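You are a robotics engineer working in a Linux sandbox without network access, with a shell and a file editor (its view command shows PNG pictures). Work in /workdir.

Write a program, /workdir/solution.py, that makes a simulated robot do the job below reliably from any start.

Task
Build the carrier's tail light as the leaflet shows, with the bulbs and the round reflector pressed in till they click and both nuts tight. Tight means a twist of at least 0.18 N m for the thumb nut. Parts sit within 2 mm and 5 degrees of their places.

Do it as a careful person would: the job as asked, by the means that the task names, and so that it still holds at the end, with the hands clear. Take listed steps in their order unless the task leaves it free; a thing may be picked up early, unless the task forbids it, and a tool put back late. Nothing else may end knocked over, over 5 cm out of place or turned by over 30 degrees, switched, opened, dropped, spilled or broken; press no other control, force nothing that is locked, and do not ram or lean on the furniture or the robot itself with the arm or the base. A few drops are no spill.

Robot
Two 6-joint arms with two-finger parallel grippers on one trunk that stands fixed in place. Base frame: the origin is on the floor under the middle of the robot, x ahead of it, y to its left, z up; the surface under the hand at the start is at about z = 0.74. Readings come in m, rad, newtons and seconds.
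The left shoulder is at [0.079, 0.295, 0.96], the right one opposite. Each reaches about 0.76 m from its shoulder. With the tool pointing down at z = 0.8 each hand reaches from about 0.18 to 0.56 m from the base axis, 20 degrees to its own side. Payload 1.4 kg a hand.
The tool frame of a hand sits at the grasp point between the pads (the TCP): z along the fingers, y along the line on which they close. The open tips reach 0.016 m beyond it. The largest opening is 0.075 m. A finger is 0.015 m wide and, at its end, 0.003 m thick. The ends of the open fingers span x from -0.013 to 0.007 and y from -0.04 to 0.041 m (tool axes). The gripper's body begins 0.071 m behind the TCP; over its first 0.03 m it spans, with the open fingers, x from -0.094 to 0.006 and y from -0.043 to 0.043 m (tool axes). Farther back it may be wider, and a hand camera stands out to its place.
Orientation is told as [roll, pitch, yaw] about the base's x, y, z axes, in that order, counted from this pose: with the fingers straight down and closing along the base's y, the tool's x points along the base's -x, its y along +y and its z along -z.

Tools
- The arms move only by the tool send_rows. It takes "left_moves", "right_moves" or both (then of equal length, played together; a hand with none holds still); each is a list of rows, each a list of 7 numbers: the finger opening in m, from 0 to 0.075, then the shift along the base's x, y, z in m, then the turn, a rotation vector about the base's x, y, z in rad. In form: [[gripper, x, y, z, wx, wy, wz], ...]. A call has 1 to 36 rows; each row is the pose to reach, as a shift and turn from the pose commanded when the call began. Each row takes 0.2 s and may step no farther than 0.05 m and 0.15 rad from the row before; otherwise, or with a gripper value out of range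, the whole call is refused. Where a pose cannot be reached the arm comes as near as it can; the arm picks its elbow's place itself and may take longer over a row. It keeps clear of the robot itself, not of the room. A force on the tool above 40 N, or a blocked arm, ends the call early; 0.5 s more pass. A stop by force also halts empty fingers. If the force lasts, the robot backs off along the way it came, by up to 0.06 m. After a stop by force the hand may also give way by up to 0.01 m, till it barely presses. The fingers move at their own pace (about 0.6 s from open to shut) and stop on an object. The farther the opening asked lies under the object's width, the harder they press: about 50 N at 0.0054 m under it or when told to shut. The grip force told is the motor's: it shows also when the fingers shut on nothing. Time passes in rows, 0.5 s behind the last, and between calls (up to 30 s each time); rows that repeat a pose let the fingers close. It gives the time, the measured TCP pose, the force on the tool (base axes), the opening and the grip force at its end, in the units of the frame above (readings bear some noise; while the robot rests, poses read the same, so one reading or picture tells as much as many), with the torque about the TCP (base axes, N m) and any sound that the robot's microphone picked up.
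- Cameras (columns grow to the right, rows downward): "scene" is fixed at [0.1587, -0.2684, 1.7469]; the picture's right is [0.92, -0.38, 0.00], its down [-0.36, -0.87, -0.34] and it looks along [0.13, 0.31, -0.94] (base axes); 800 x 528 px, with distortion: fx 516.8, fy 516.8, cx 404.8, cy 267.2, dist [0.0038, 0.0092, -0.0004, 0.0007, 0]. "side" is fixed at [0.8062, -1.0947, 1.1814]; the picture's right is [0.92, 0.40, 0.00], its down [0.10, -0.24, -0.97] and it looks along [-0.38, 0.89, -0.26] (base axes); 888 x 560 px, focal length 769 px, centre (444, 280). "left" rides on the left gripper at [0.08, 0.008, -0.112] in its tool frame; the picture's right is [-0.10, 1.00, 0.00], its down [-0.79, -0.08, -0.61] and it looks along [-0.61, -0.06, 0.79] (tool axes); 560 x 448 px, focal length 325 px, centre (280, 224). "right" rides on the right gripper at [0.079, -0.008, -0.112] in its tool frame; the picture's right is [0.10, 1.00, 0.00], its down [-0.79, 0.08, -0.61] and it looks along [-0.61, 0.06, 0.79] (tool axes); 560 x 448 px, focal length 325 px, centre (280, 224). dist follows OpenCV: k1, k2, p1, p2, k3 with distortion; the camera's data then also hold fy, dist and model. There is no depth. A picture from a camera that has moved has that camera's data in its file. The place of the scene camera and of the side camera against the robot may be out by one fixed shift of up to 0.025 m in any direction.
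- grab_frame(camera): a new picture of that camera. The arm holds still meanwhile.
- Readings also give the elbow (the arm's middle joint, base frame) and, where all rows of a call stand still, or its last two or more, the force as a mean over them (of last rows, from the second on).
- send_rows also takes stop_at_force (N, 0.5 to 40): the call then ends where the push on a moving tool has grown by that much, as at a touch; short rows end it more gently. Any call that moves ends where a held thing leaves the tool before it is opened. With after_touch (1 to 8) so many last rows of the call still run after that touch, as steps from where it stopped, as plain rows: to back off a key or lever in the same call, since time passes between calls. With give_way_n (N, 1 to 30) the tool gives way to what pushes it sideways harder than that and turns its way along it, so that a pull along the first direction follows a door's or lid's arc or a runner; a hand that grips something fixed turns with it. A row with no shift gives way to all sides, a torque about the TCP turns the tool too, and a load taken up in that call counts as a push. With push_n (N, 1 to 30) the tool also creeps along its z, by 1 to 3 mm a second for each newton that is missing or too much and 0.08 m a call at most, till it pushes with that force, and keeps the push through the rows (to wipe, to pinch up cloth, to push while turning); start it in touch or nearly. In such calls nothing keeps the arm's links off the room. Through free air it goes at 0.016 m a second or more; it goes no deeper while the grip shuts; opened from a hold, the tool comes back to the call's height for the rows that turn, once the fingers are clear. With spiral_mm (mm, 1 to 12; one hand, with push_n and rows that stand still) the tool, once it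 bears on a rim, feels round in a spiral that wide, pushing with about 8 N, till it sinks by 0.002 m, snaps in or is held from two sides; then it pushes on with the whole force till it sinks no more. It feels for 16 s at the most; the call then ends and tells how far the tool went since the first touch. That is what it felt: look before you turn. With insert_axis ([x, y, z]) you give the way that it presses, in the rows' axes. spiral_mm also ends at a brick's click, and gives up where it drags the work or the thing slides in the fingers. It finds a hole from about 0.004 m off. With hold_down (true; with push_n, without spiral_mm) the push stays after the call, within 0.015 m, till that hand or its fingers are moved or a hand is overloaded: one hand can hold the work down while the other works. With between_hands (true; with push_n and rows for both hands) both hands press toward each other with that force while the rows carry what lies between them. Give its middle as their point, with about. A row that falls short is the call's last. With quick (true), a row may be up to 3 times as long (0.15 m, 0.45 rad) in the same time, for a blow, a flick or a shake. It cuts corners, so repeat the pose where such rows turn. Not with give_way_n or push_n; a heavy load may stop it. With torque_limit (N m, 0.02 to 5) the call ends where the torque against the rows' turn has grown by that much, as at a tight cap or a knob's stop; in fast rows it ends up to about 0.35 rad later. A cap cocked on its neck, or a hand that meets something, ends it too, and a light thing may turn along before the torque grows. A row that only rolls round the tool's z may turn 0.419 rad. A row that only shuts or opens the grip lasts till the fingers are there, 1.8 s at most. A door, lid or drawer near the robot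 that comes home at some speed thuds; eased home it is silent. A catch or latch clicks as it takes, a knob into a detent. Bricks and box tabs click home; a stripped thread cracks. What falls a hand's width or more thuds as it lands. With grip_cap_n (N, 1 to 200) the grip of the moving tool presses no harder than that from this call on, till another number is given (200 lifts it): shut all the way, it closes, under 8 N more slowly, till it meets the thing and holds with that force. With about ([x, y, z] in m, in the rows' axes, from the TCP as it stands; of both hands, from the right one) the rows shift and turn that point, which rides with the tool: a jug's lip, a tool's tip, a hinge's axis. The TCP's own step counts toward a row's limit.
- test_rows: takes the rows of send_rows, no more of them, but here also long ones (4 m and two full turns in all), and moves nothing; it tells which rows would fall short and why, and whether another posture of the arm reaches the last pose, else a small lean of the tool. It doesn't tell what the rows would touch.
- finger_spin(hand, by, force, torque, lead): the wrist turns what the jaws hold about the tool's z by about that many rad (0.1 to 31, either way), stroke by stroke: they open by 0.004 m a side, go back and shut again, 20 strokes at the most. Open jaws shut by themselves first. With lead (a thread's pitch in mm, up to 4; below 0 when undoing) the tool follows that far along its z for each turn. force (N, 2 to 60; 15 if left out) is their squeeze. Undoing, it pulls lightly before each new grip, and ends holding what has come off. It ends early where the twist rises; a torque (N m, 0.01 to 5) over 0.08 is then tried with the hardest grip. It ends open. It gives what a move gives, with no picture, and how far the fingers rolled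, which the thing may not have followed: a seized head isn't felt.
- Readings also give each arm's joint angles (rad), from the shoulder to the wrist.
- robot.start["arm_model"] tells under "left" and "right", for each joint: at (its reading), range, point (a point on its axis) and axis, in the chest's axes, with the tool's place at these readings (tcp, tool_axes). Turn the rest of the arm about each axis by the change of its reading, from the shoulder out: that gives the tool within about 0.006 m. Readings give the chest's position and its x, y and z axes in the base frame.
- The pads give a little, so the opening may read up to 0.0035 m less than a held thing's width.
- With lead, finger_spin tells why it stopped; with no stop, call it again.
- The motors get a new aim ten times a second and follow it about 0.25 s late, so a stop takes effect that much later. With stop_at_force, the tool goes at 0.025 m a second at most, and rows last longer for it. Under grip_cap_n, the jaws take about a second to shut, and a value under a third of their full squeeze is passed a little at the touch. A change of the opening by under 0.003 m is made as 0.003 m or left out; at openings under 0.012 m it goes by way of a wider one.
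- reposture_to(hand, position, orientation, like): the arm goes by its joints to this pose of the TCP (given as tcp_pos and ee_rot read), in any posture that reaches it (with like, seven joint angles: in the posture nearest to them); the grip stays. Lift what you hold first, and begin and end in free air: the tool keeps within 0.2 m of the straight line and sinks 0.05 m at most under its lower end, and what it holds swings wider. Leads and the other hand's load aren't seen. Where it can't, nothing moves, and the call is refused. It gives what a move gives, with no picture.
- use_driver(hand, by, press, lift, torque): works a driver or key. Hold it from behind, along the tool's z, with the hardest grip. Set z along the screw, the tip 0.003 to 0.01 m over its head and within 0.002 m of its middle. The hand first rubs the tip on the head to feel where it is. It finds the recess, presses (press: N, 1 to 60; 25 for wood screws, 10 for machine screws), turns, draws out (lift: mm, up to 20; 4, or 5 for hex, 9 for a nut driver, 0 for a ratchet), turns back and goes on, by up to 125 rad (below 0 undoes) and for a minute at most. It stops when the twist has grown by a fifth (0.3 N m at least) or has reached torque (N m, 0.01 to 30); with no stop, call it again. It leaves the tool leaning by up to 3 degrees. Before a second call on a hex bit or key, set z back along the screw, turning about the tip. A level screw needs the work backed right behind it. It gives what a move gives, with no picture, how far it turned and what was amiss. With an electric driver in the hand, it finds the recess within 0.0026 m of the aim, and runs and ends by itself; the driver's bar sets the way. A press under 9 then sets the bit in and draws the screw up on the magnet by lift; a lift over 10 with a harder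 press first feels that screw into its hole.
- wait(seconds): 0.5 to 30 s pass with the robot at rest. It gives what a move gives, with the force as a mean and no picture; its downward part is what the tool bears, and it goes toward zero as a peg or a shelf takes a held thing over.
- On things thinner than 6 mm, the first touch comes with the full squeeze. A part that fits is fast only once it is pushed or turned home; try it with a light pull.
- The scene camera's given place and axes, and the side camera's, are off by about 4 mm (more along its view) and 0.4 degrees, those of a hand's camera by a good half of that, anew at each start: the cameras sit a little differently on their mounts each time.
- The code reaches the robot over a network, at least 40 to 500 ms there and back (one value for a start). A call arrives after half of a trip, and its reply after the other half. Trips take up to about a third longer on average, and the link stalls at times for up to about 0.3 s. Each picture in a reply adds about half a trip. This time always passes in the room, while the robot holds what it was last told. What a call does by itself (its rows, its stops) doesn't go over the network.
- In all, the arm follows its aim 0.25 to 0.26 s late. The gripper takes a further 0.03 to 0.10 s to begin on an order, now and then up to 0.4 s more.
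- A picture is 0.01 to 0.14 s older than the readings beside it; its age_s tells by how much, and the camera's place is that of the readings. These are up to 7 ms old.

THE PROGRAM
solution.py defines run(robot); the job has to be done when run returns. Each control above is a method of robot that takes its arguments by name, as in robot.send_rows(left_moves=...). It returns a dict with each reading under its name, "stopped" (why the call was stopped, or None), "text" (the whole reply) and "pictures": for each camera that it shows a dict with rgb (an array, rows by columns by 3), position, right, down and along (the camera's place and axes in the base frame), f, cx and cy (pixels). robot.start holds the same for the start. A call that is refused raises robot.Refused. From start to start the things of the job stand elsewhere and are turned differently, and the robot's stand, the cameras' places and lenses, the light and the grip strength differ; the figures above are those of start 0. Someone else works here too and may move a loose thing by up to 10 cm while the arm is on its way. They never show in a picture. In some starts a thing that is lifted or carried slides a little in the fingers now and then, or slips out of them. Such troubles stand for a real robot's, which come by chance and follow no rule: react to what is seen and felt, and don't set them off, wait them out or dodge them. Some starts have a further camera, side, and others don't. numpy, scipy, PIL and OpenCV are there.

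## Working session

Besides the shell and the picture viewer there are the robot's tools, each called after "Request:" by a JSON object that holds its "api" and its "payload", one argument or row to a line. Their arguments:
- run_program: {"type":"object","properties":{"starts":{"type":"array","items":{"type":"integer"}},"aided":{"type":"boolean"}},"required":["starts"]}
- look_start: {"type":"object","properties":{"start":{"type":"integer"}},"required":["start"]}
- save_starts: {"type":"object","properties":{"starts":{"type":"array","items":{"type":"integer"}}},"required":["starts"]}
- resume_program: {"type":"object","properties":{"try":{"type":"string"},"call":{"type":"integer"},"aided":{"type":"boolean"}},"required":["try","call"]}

Start 0 reads:
clock: 0.0
left_tcp_pos: [0.332, 0.2123, 0.9673]
left_ee_rot: [-0.009, 0.004, 0.002]
left_contact_force: [-0.2, -0.6, -0.3]
left_ft_torque: [-0.04, -0.02, -0.01]
left_grip_width: 0.0749
left_gripper_force: 0.0
left_joint angles: [0.267, 0.215, 0.0, 1.637, 1.29, 1.562, 0.267]
left_elbow: [0.1338, 0.28, 1.218]
right_tcp_pos: [0.2908, -0.4122, 0.9639]
right_ee_rot: [-0.01, 0.009, 0.001]
right_contact_force: [-0.1, -0.2, 0.1]
right_ft_torque: [-0.01, -0.01, 0.0]
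right_grip_width: 0.0749
right_gripper_force: 0.0
right_joint angles: [-0.379, 0.099, 0.0, 1.787, 1.26, 1.585, -0.38]
right_elbow: [0.1031, -0.317, 1.2231]
chest position: [0.0, 0.0001, 0.9602]
chest axes: [[1.0, 0.0004, 0.0], [-0.0004, 1.0, 0.0], [0.0, 0.0, 1.0]]
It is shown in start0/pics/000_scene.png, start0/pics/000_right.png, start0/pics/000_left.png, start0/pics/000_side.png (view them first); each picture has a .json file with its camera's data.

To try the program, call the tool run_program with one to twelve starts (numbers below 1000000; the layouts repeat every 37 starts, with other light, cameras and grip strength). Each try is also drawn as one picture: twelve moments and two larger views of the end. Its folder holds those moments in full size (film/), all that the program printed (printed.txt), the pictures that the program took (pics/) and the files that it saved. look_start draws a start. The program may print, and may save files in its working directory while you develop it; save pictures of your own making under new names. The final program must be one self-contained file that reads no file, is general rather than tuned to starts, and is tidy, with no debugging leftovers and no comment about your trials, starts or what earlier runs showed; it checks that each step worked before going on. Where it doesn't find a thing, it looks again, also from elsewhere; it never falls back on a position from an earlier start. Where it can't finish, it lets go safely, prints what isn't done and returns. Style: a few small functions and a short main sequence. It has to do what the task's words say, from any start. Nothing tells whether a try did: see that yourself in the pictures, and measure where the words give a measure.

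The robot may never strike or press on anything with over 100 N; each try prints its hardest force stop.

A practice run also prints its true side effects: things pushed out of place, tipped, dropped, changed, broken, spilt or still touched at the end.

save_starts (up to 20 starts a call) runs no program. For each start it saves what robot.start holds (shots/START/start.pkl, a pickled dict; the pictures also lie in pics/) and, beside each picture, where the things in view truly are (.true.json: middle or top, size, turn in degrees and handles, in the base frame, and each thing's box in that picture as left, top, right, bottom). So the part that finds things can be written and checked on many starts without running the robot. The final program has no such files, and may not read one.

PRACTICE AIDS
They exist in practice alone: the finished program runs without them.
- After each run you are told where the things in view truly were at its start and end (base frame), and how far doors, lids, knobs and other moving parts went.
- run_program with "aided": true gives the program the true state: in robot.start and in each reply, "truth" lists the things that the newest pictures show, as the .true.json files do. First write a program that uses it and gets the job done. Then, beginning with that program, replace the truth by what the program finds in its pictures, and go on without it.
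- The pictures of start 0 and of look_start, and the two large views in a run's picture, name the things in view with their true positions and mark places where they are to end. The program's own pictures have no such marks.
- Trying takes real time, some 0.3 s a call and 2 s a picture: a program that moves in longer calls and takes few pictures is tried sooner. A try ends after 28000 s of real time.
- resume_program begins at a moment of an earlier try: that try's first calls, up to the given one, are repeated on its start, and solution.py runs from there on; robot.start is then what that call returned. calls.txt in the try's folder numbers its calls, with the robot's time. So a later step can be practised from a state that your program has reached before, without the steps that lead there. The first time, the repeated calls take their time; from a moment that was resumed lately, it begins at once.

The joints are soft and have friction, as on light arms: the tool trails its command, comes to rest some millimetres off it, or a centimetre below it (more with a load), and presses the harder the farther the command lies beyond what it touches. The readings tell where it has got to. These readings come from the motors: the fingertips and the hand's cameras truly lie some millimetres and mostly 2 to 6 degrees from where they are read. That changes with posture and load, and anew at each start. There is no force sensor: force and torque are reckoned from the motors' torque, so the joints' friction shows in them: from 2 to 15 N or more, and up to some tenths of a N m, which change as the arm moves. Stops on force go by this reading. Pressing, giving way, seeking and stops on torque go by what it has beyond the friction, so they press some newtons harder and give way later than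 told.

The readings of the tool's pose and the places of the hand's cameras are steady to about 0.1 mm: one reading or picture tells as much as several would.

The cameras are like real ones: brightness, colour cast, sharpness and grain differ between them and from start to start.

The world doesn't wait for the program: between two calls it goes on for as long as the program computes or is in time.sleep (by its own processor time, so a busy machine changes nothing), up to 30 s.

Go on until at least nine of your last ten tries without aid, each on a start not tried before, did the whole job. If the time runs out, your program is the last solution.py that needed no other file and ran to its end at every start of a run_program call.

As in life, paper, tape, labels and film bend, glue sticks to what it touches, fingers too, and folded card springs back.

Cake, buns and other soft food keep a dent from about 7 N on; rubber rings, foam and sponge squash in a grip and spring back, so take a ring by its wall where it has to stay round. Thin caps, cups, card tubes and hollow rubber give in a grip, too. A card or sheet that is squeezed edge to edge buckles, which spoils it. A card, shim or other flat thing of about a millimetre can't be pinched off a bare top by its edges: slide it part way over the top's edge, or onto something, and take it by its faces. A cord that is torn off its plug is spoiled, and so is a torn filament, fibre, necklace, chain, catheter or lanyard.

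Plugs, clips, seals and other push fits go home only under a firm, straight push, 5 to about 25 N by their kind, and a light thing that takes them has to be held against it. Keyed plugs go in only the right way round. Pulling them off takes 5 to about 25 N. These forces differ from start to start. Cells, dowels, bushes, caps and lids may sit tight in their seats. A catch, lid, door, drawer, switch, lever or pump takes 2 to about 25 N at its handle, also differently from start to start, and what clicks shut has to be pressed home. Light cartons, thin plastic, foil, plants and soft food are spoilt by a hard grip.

```bash
cd /workdir; ls -laR . | head -50; cat start0/pics/*.json | head -200; nproc; free -g
```

```text
.:
total 16
drwxr-xr-x  4 agent agent 4096 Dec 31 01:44 .
drwxr-xr-x 22 root  root  4096 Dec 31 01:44 ..
drwxr-xr-x  2 agent agent 4096 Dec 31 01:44 pics
drwxr-xr-x  3 agent agent 4096 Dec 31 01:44 start0

./pics:
total 8
drwxr-xr-x 2 agent agent 4096 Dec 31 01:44 .
drwxr-xr-x 4 agent agent 4096 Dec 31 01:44 ..

./start0:
total 12
drwxr-xr-x 3 agent agent 4096 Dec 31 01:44 .
drwxr-xr-x 4 agent agent 4096 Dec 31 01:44 ..
drwxr-xr-x 2 agent agent 4096 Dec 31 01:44 pics

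./start0/pics:
total 2012
drwxr-xr-x 2 agent agent   4096 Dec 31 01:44 .
drwxr-xr-x 3 agent agent   4096 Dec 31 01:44 ..
-rw-r--r-- 1 agent agent    197 Jan  1  1970 000_left.json
-rw-r--r-- 1 agent agent 344906 Jan  1  1970 000_left.png
-rw-r--r-- 1 agent agent    198 Jan  1  1970 000_right.json
-rw-r--r-- 1 agent agent 330309 Jan  1  1970 000_right.png
-rw-r--r-- 1 agent agent    277 Jan  1  1970 000_scene.json
-rw-r--r-- 1 agent agent 652626 Jan  1  1970 000_scene.png
-rw-r--r-- 1 agent agent    198 Jan  1  1970 000_side.json
-rw-r--r-- 1 agent agent 697690 Jan  1  1970 000_side.png
{"position": [0.2534, 0.2204, 1.0796], "right": [0.0957, 0.9953, -0.0092], "down": [0.791, -0.0704, 0.6078], "along": [0.6044, -0.0655, -0.794], "f": 324.9, "cx": 280.0, "cy": 224.0, "age_s": 0.04}{"position": [0.2124, -0.4182, 1.0781], "right": [-0.0989, 0.9951, -0.0105], "down": [0.7947, 0.0854, 0.601], "along": [0.5989, 0.0512, -0.7991], "f": 324.9, "cx": 280.0, "cy": 224.0, "age_s": 0.04}{"position": [0.1587, -0.2684, 1.7469], "right": [0.9236, -0.3833, 0.0], "down": [-0.3609, -0.8695, -0.3373], "along": [0.1293, 0.3115, -0.9414], "f": 516.8, "cx": 404.8, "cy": 267.2, "fy": 516.8, "dist": [0.0038, 0.0092, -0.0004, 0.0007, 0], "model": "radial", "age_s": 0.046}{"position": [0.8062, -1.0947, 1.1814], "right": [0.9181, 0.3964, 0.0], "down": [0.1018, -0.2357, -0.9665], "along": [-0.3831, 0.8873, -0.2568], "f": 769.3, "cx": 444.0, "cy": 280.0, "age_s": 0.045}2
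               total        used        free      shared  buff/cache   available
Mem:               3           0           3           0           0           3
Swap:              0           0           0
```

View /workdir/start0/pics/000_scene.png

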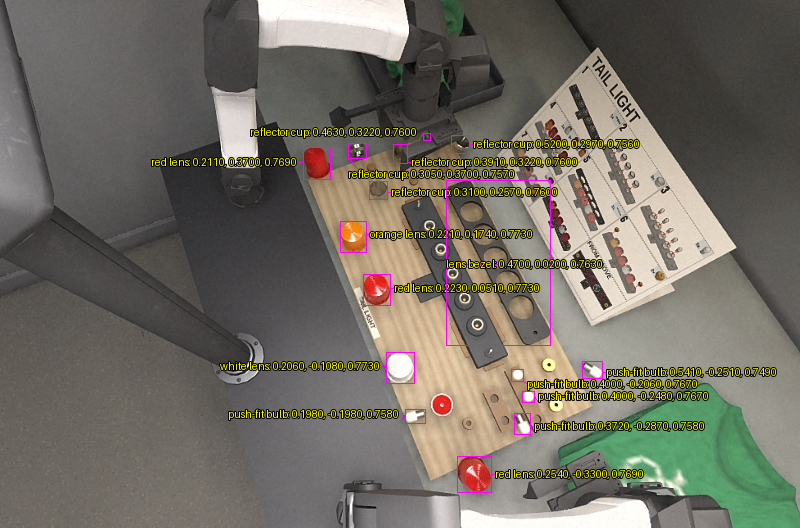

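View /workdir/start0/pics/000_right.png

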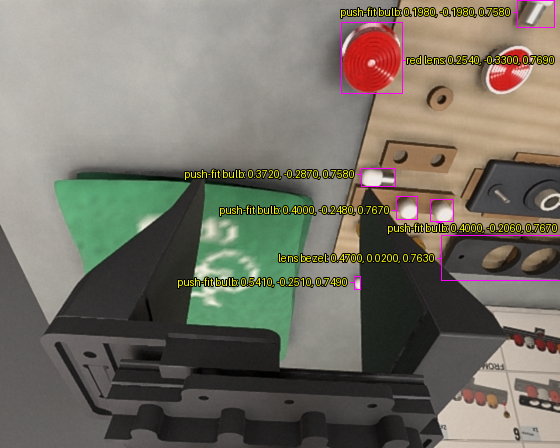

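View /workdir/start0/pics/000_left.png

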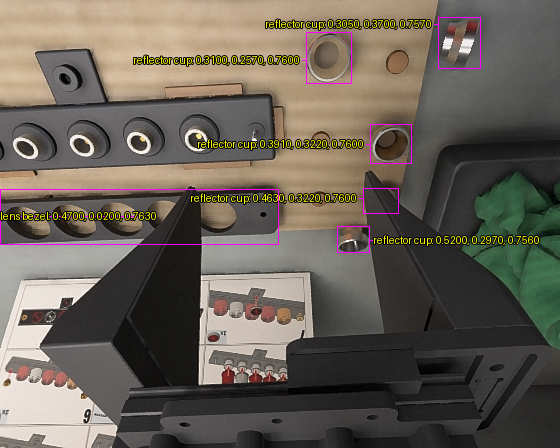

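View /workdir/start0/pics/000_side.png

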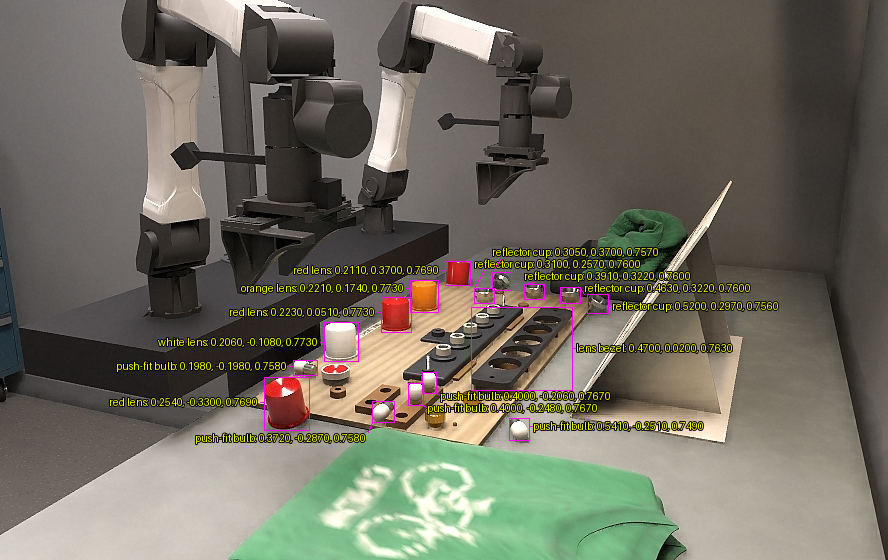

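Request:
{"api": "save_starts", "payload": {
  "starts": [0,1,2,3,4,5,6,7,8,9,10,11,12,13,14,15,16,17,18,19]
}}

```text
shots/0: start.pkl, pics/000_scene.true.json, pics/000_right.true.json, pics/000_left.true.json, pics/000_side.true.json
shots/1: start.pkl, pics/000_scene.true.json, pics/000_right.true.json, pics/000_left.true.json, pics/000_side.true.json
shots/2: start.pkl, pics/000_scene.true.json, pics/000_right.true.json, pics/000_left.true.json, pics/000_side.true.json
shots/3: start.pkl, pics/000_scene.true.json, pics/000_right.true.json, pics/000_left.true.json, pics/000_side.true.json
shots/4: start.pkl, pics/000_scene.true.json, pics/000_right.true.json, pics/000_left.true.json, pics/000_side.true.json
shots/5: start.pkl, pics/000_scene.true.json, pics/000_right.true.json, pics/000_left.true.json, pics/000_side.true.json
shots/6: start.pkl, pics/000_scene.true.json, pics/000_right.true.json, pics/000_left.true.json, pics/000_side.true.json
shots/7: start.pkl, pics/000_scene.true.json, pics/000_right.true.json, pics/000_left.true.json, pics/000_side.true.json
shots/8: start.pkl, pics/000_scene.true.json, pics/000_right.true.json, pics/000_left.true.json, pics/000_side.true.json
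shots/9: start.pkl, pics/000_scene.true.json, pics/000_right.true.json, pics/000_left.true.json, pics/000_side.true.json
shots/10: start.pkl, pics/000_scene.true.json, pics/000_right.true.json, pics/000_left.true.json, pics/000_side.true.json
shots/11: start.pkl, pics/000_scene.true.json, pics/000_right.true.json, pics/000_left.true.json, pics/000_side.true.json
shots/12: start.pkl, pics/000_scene.true.json, pics/000_right.true.json, pics/000_left.true.json, pics/000_side.true.json
shots/13: start.pkl, pics/000_scene.true.json, pics/000_right.true.json, pics/000_left.true.json, pics/000_side.true.json
shots/14: start.pkl, pics/000_scene.true.json, pics/000_right.true.json, pics/000_left.true.json, pics/000_side.true.json
shots/15: start.pkl, pics/000_scene.true.json, pics/000_right.true.json, pics/000_left.true.json, pics/000_side.true.json
shots/16: start.pkl, pics/000_scene.true.json, pics/000_right.true.json, pics/000_left.true.json, pics/000_side.true.json
shots/17: start.pkl, pics/000_scene.true.json, pics/000_right.true.json, pics/000_left.true.json, pics/000_side.true.json
shots/18: start.pkl, pics/000_scene.true.json, pics/000_right.true.json, pics/000_left.true.json, pics/000_side.true.json
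shots/19: start.pkl, pics/000_scene.true.json, pics/000_right.true.json, pics/000_left.true.json, pics/000_side.true.json
```

```bash
cd /workdir; python3 -c "
import sys,numpy,scipy,cv2,PIL;print(sys.version,numpy.__version__,scipy.__version__,cv2.__version__,PIL.__version__)"; pip list 2>/dev/null; which gcc g++ cc clang; lscpu | head -30
```

```text
3.13.15 (main, Aug  5 2026, 12:25:43) [GCC 15.3.0] 2.3.5 1.16.1 4.12.0 12.3.0which: no gcc in (/usr/local/sbin:/usr/local/bin:/usr/sbin:/usr/bin:/sbin:/bin)
which: no g++ in (/usr/local/sbin:/usr/local/bin:/usr/sbin:/usr/bin:/sbin:/bin)
which: no cc in (/usr/local/sbin:/usr/local/bin:/usr/sbin:/usr/bin:/sbin:/bin)
which: no clang in (/usr/local/sbin:/usr/local/bin:/usr/sbin:/usr/bin:/sbin:/bin)
bash: lscpu: command not found
```

```bash
cd /workdir; ls shots/0 shots/0/pics; cat shots/0/pics/000_scene.true.json; python3 -c "
import pickle
d=pickle.load(open('shots/0/start.pkl','rb'))
for k,v in d.items():
    if k=='pictures':
        for c,p in v.items(): print(c,{a:(b if a!='rgb' else b.shape) for a,b in p.items()})
    else: print(k,repr(v))
"
```

```text
shots/0:
pics
start.pkl

shots/0/pics:
000_left.json
000_left.png
000_left.true.json
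000_right.json
000_right.png
000_right.true.json
000_scene.json
000_scene.png
000_scene.true.json
000_side.json
000_side.png
000_side.true.json
{"time_s": 0.0, "things": [{"name": "reflector cup", "centre": [0.463, 0.322, 0.76], "size": [0.038, 0.036, 0.022], "yaw": -90.0, "tilt": 0, "foot_top_z": [0.749, 0.771], "box": [423, 133, 430, 140]}, {"name": "orange lens", "centre": [0.221, 0.174, 0.773], "size": [0.053, 0.05, 0.048], "yaw": 143.0, "tilt": 0, "foot_top_z": [0.749, 0.797], "box": [340, 221, 366, 252]}, {"name": "reflector cup", "centre": [0.52, 0.297, 0.756], "size": [0.038, 0.036, 0.022], "yaw": 88.0, "tilt": 26, "foot_top_z": [0.738, 0.774], "box": [451, 135, 469, 153]}, {"name": "red lens", "centre": [0.223, 0.051, 0.773], "size": [0.053, 0.05, 0.048], "yaw": 91.0, "tilt": 0, "foot_top_z": [0.749, 0.797], "box": [363, 274, 390, 305]}, {"name": "reflector cup", "centre": [0.391, 0.322, 0.76], "size": [0.038, 0.036, 0.022], "yaw": -90.0, "tilt": 0, "foot_top_z": [0.749, 0.771], "box": [393, 144, 407, 163]}, {"name": "red lens", "centre": [0.254, -0.33, 0.769], "size": [0.053, 0.05, 0.048], "yaw": -54.0, "tilt": 13, "foot_top_z": [0.738, 0.8], "box": [457, 456, 491, 492]}, {"name": "reflector cup", "centre": [0.31, 0.257, 0.76], "size": [0.038, 0.036, 0.022], "yaw": 57.0, "tilt": 0, "foot_top_z": [0.749, 0.771], "box": [369, 181, 387, 199]}, {"name": "white lens", "centre": [0.206, -0.108, 0.773], "size": [0.053, 0.05, 0.048], "yaw": 121.0, "tilt": 0, "foot_top_z": [0.749, 0.797], "box": [386, 352, 414, 383]}, {"name": "reflector cup", "centre": [0.305, 0.37, 0.757], "size": [0.038, 0.036, 0.022], "yaw": -161.0, "tilt": 69, "foot_top_z": [0.729, 0.785], "box": [348, 143, 366, 158]}, {"name": "red lens", "centre": [0.211, 0.37, 0.769], "size": [0.053, 0.05, 0.048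], "yaw": 144.0, "tilt": 13, "foot_top_z": [0.737, 0.8], "box": [303, 147, 330, 179]}, {"name": "lens bezel", "centre": [0.47, 0.02, 0.763], "size": [0.366, 0.058, 0.009], "yaw": -90.0, "tilt": 0, "foot_top_z": [0.759, 0.768], "box": [446, 180, 550, 345]}, {"name": "push-fit bulb", "centre": [0.4, -0.206, 0.767], "size": [0.019, 0.019, 0.036], "yaw": -90.0, "tilt": 0, "foot_top_z": [0.749, 0.785], "box": [511, 369, 523, 381]}, {"name": "push-fit bulb", "centre": [0.4, -0.248, 0.767], "size": [0.019, 0.019, 0.036], "yaw": -90.0, "tilt": 0, "foot_top_z": [0.749, 0.785], "box": [522, 391, 534, 402]}, {"name": "push-fit bulb", "centre": [0.541, -0.251, 0.749], "size": [0.019, 0.019, 0.036], "yaw": 123.0, "tilt": 90, "foot_top_z": [0.74, 0.759], "box": [582, 361, 602, 378]}, {"name": "push-fit bulb", "centre": [0.198, -0.198, 0.758], "size": [0.019, 0.019, 0.036], "yaw": -6.0, "tilt": 90, "foot_top_z": [0.749, 0.768], "box": [405, 409, 425, 423]}, {"name": "push-fit bulb", "centre": [0.372, -0.287, 0.758], "size": [0.019, 0.019, 0.036], "yaw": 87.0, "tilt": 90, "foot_top_z": [0.749, 0.768], "box": [514, 413, 530, 434]}]}stopped None
text 'clock: 0.0\nleft_tcp_pos: [0.332, 0.2123, 0.9673]\nleft_ee_rot: [-0.009, 0.004, 0.002]\nleft_contact_force: [-0.2, -0.6, -0.3]\nleft_ft_torque: [-0.04, -0.02, -0.01]\nleft_grip_width: 0.0749\nleft_gripper_force: 0.0\nleft_joint angles: [0.267, 0.215, 0.0, 1.637, 1.29, 1.562, 0.267]\nleft_elbow: [0.1338, 0.28, 1.218]\nright_tcp_pos: [0.2908, -0.4122, 0.9639]\nright_ee_rot: [-0.01, 0.009, 0.001]\nright_contact_force: [-0.1, -0.2, 0.1]\nright_ft_torque: [-0.01, -0.01, 0.0]\nright_grip_width: 0.0749\nright_gripper_force: 0.0\nright_joint angles: [-0.379, 0.099, 0.0, 1.787, 1.26, 1.585, -0.38]\nright_elbow: [0.1031, -0.317, 1.2231]\nchest position: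 [0.0, 0.0001, 0.9602]\nchest axes: [[1.0, 0.0004, 0.0], [-0.0004, 1.0, 0.0], [0.0, 0.0, 1.0]]'
clock 0.0
left_tcp_pos [0.332, 0.2123, 0.9673]
left_ee_rot [-0.009, 0.004, 0.002]
left_contact_force [-0.2, -0.6, -0.3]
left_ft_torque [-0.04, -0.02, -0.01]
left_grip_width 0.0749
left_gripper_force 0.0
left_joint angles [0.267, 0.215, 0.0, 1.637, 1.29, 1.562, 0.267]
left_elbow [0.1338, 0.28, 1.218]
right_tcp_pos [0.2908, -0.4122, 0.9639]
right_ee_rot [-0.01, 0.009, 0.001]
right_contact_force [-0.1, -0.2, 0.1]
right_ft_torque [-0.01, -0.01, 0.0]
right_grip_width 0.0749
right_gripper_force 0.0
right_joint angles [-0.379, 0.099, 0.0, 1.787, 1.26, 1.585, -0.38]
right_elbow [0.1031, -0.317, 1.2231]
chest position [0.0, 0.0001, 0.9602]
chest axes [[1.0, 0.0004, 0.0], [-0.0004, 1.0, 0.0], [0.0, 0.0, 1.0]]
scene {'position': array([ 0.1587, -0.2684,  1.7469]), 'right': array([ 0.9236, -0.3833,  0.    ]), 'down': array([-0.3609, -0.8695, -0.3373]), 'along': array([ 0.1293,  0.3115, -0.9414]), 'f': 516.8, 'cx': 404.8, 'cy': 267.2, 'fy': 516.8, 'dist': array([ 0.0038,  0.0092, -0.0004,  0.0007,  0.    ]), 'model': 'radial', 'age_s': 0.046, 'rgb': (528, 800, 3)}
right {'position': array([ 0.2124, -0.4182,  1.0781]), 'right': array([-0.0989,  0.9951, -0.0105]), 'down': array([0.7947, 0.0854, 0.601 ]), 'along': array([ 0.5989,  0.0512, -0.7991]), 'f': 324.9, 'cx': 280.0, 'cy': 224.0, 'age_s': 0.04, 'rgb': (448, 560, 3)}
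left {'position': array([0.2534, 0.2204, 1.0796]), 'right': array([ 0.0957,  0.9953, -0.0092]), 'down': array([ 0.791 , -0.0704,  0.6078]), 'along': array([ 0.6044, -0.0655, -0.794 ]), 'f': 324.9, 'cx': 280.0, 'cy': 224.0, 'age_s': 0.04, 'rgb': (448, 560, 3)}
side {'position': array([ 0.8062, -1.0947,  1.1814]), 'right': array([0.9181, 0.3964, 0.    ]), 'down': array([ 0.1018, -0.2357, -0.9665]), 'along': array([-0.3831,  0.8873, -0.2568]), 'f': 769.3, 'cx': 444.0, 'cy': 280.0, 'age_s': 0.045, 'rgb': (560, 888, 3)}
arm_model {'left': {'at': [0.26634, 0.21537, 0.0, 1.63747, 1.28945, 1.56224, 0.26756], 'range': [[-2.58309, 3.01942], [-1.53589, 2.05949], [0.0, 0.0], [0.03491, 3.05433], [-1.53589, 1.53589], [0.03491, 3.10669], [-2.05949, 2.05949]], 'point': [[0.06, 0.3, -0.0409], [0.0793, 0.2947, 0.0], [0.0793, 0.2947, 0.0], [0.1337, 0.2799, 0.2579], [0.3768, 0.2135, 0.2473], [0.4149, 0.2031, 0.1733], [0.3767, 0.2133, 0.138]], 'axis': [[0.0, 0.0, -1.0], [0.2633, 0.9647, 0.0], [0.0, 0.0, 0.0], [0.2633, 0.9647, 0.0], [0.2633, 0.9647, 0.0], [0.9647, -0.2633, -0.0008], [0.003, 0.008, 1.0]], 'slides': [False, False, False, False, False, False, False], 'tcp': [0.3323, 0.2122, 0.0072], 'tool_axes': [[-1.0, -0.0011, 0.003], [-0.0011, 1.0, -0.008], [-0.003, -0.008, -1.0]]}, 'right': {'at': [-0.37961, 0.09966, 0.0, 1.78634, 1.26013, 1.58476, -0.38013], 'range': [[-2.58309, 3.01942], [-1.53589, 2.05949], [0.0, 0.0], [0.03491, 3.05433], [-1.53589, 1.53589], [0.03491, 3.10669], [-2.05949, 2.05949]], 'point': [[0.06, -0.3, -0.0409], [0.0786, -0.3074, 0.0], [0.0786, -0.3074, 0.0], [0.103, -0.3171, 0.2627], [0.3366, -0.4103, 0.2437], [0.373, -0.4249, 0.1696], [0.3359, -0.4106, 0.1345]], 'axis': [[0.0, 0.0, 1.0], [0.3706, 0.9288, 0.0], [0.0, 0.0, 0.0], [0.3706, 0.9288, 0.0], [0.3706, 0.9288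, 0.0], [-0.9288, 0.3705, 0.0047], [-0.0095, -0.0112, -0.9999]], 'slides': [False, False, False, False, False, False, False], 'tcp': [0.2907, -0.4121, 0.0039], 'tool_axes': [[-1.0, -0.0005, 0.0095], [-0.0006, 0.9999, -0.0112], [-0.0095, -0.0112, -0.9999]]}}
```

Request:
{"api": "save_starts", "payload": {
  "starts": [20,21,22,23,24,25,26,27,28,29,30,31,32,33,34,35,36,37,38,39]
}}

```text
shots/20: start.pkl, pics/000_scene.true.json, pics/000_right.true.json, pics/000_left.true.json, pics/000_side.true.json
shots/21: start.pkl, pics/000_scene.true.json, pics/000_right.true.json, pics/000_left.true.json, pics/000_side.true.json
shots/22: start.pkl, pics/000_scene.true.json, pics/000_right.true.json, pics/000_left.true.json, pics/000_side.true.json
shots/23: start.pkl, pics/000_scene.true.json, pics/000_right.true.json, pics/000_left.true.json, pics/000_side.true.json
shots/24: start.pkl, pics/000_scene.true.json, pics/000_right.true.json, pics/000_left.true.json, pics/000_side.true.json
shots/25: start.pkl, pics/000_scene.true.json, pics/000_right.true.json, pics/000_left.true.json, pics/000_side.true.json
shots/26: start.pkl, pics/000_scene.true.json, pics/000_right.true.json, pics/000_left.true.json, pics/000_side.true.json
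shots/27: start.pkl, pics/000_scene.true.json, pics/000_right.true.json, pics/000_left.true.json, pics/000_side.true.json
shots/28: start.pkl, pics/000_scene.true.json, pics/000_right.true.json, pics/000_left.true.json, pics/000_side.true.json
shots/29: start.pkl, pics/000_scene.true.json, pics/000_right.true.json, pics/000_left.true.json, pics/000_side.true.json
shots/30: start.pkl, pics/000_scene.true.json, pics/000_right.true.json, pics/000_left.true.json, pics/000_side.true.json
shots/31: start.pkl, pics/000_scene.true.json, pics/000_right.true.json, pics/000_left.true.json, pics/000_side.true.json
shots/32: start.pkl, pics/000_scene.true.json, pics/000_right.true.json, pics/000_left.true.json, pics/000_side.true.json
shots/33: start.pkl, pics/000_scene.true.json, pics/000_right.true.json, pics/000_left.true.json, pics/000_side.true.json
shots/34: start.pkl, pics/000_scene.true.json, pics/000_right.true.json, pics/000_left.true.json, pics/000_side.true.json
shots/35: start.pkl, pics/000_scene.true.json, pics/000_right.true.json, pics/000_left.true.json, pics/000_side.true.json
shots/36: start.pkl, pics/000_scene.true.json, pics/000_right.true.json, pics/000_left.true.json, pics/000_side.true.json
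shots/37: start.pkl, pics/000_scene.true.json, pics/000_right.true.json, pics/000_left.true.json, pics/000_side.true.json
shots/38: start.pkl, pics/000_scene.true.json, pics/000_right.true.json, pics/000_left.true.json, pics/000_side.true.json
shots/39: start.pkl, pics/000_scene.true.json, pics/000_right.true.json, pics/000_left.true.json, pics/000_side.true.json
```

```bash
cd /workdir; mkdir -p tmp; cat > util.py <<'E'
import pickle,json,cv2,numpy as np
def load(s): return pickle.load(open(f'/workdir/shots/{s}/start.pkl','rb'))
def truth(s):
    out={}
    import glob
    for f in glob.glob(f'/workdir/shots/{s}/pics/*.true.json'):
        for t in json.load(open(f))['things']:
            out[(t['name'],tuple(t['centre']))]=t
    return list(out.values())
def save(n,rgb): cv2.imwrite(n,np.ascontiguousarray(rgb[...,::-1]))
def grid(ims,nc):
    h=max(i.shape[0] for i in ims); w=max(i.shape[1] for i in ims)
    nr=(len(ims)+nc-1)//nc
    G=np.zeros((nr*h,nc*w,3),np.uint8)
    for k,i in enumerate(ims):
        if i.ndim==2: i=np.dstack([i]*3)
        G[k//nc*h:k//nc*h+i.shape[0],k%nc*w:k%nc*w+i.shape[1]]=i
    return G
E
python3 -c "
from util import *
d=load(0)
im=d['pictures']['scene']['rgb']
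save('tmp/a.png',cv2.resize(im[30:340,490:750],None,fx=4,fy=4,interpolation=cv2.INTER_CUBIC))
save('tmp/b.png',cv2.resize(im[120:510,280:640],None,fx=3,fy=3,interpolation=cv2.INTER_CUBIC))
im=d['pictures']['side']['rgb']
save('tmp/c.png',cv2.resize(im[240:460,250:640],None,fx=4,fy=4,interpolation=cv2.INTER_CUBIC))
save('tmp/d.png',grid([load(s)['pictures']['scene']['rgb'] for s in range(1,7)],2))
"
```

```text
(no output)
```

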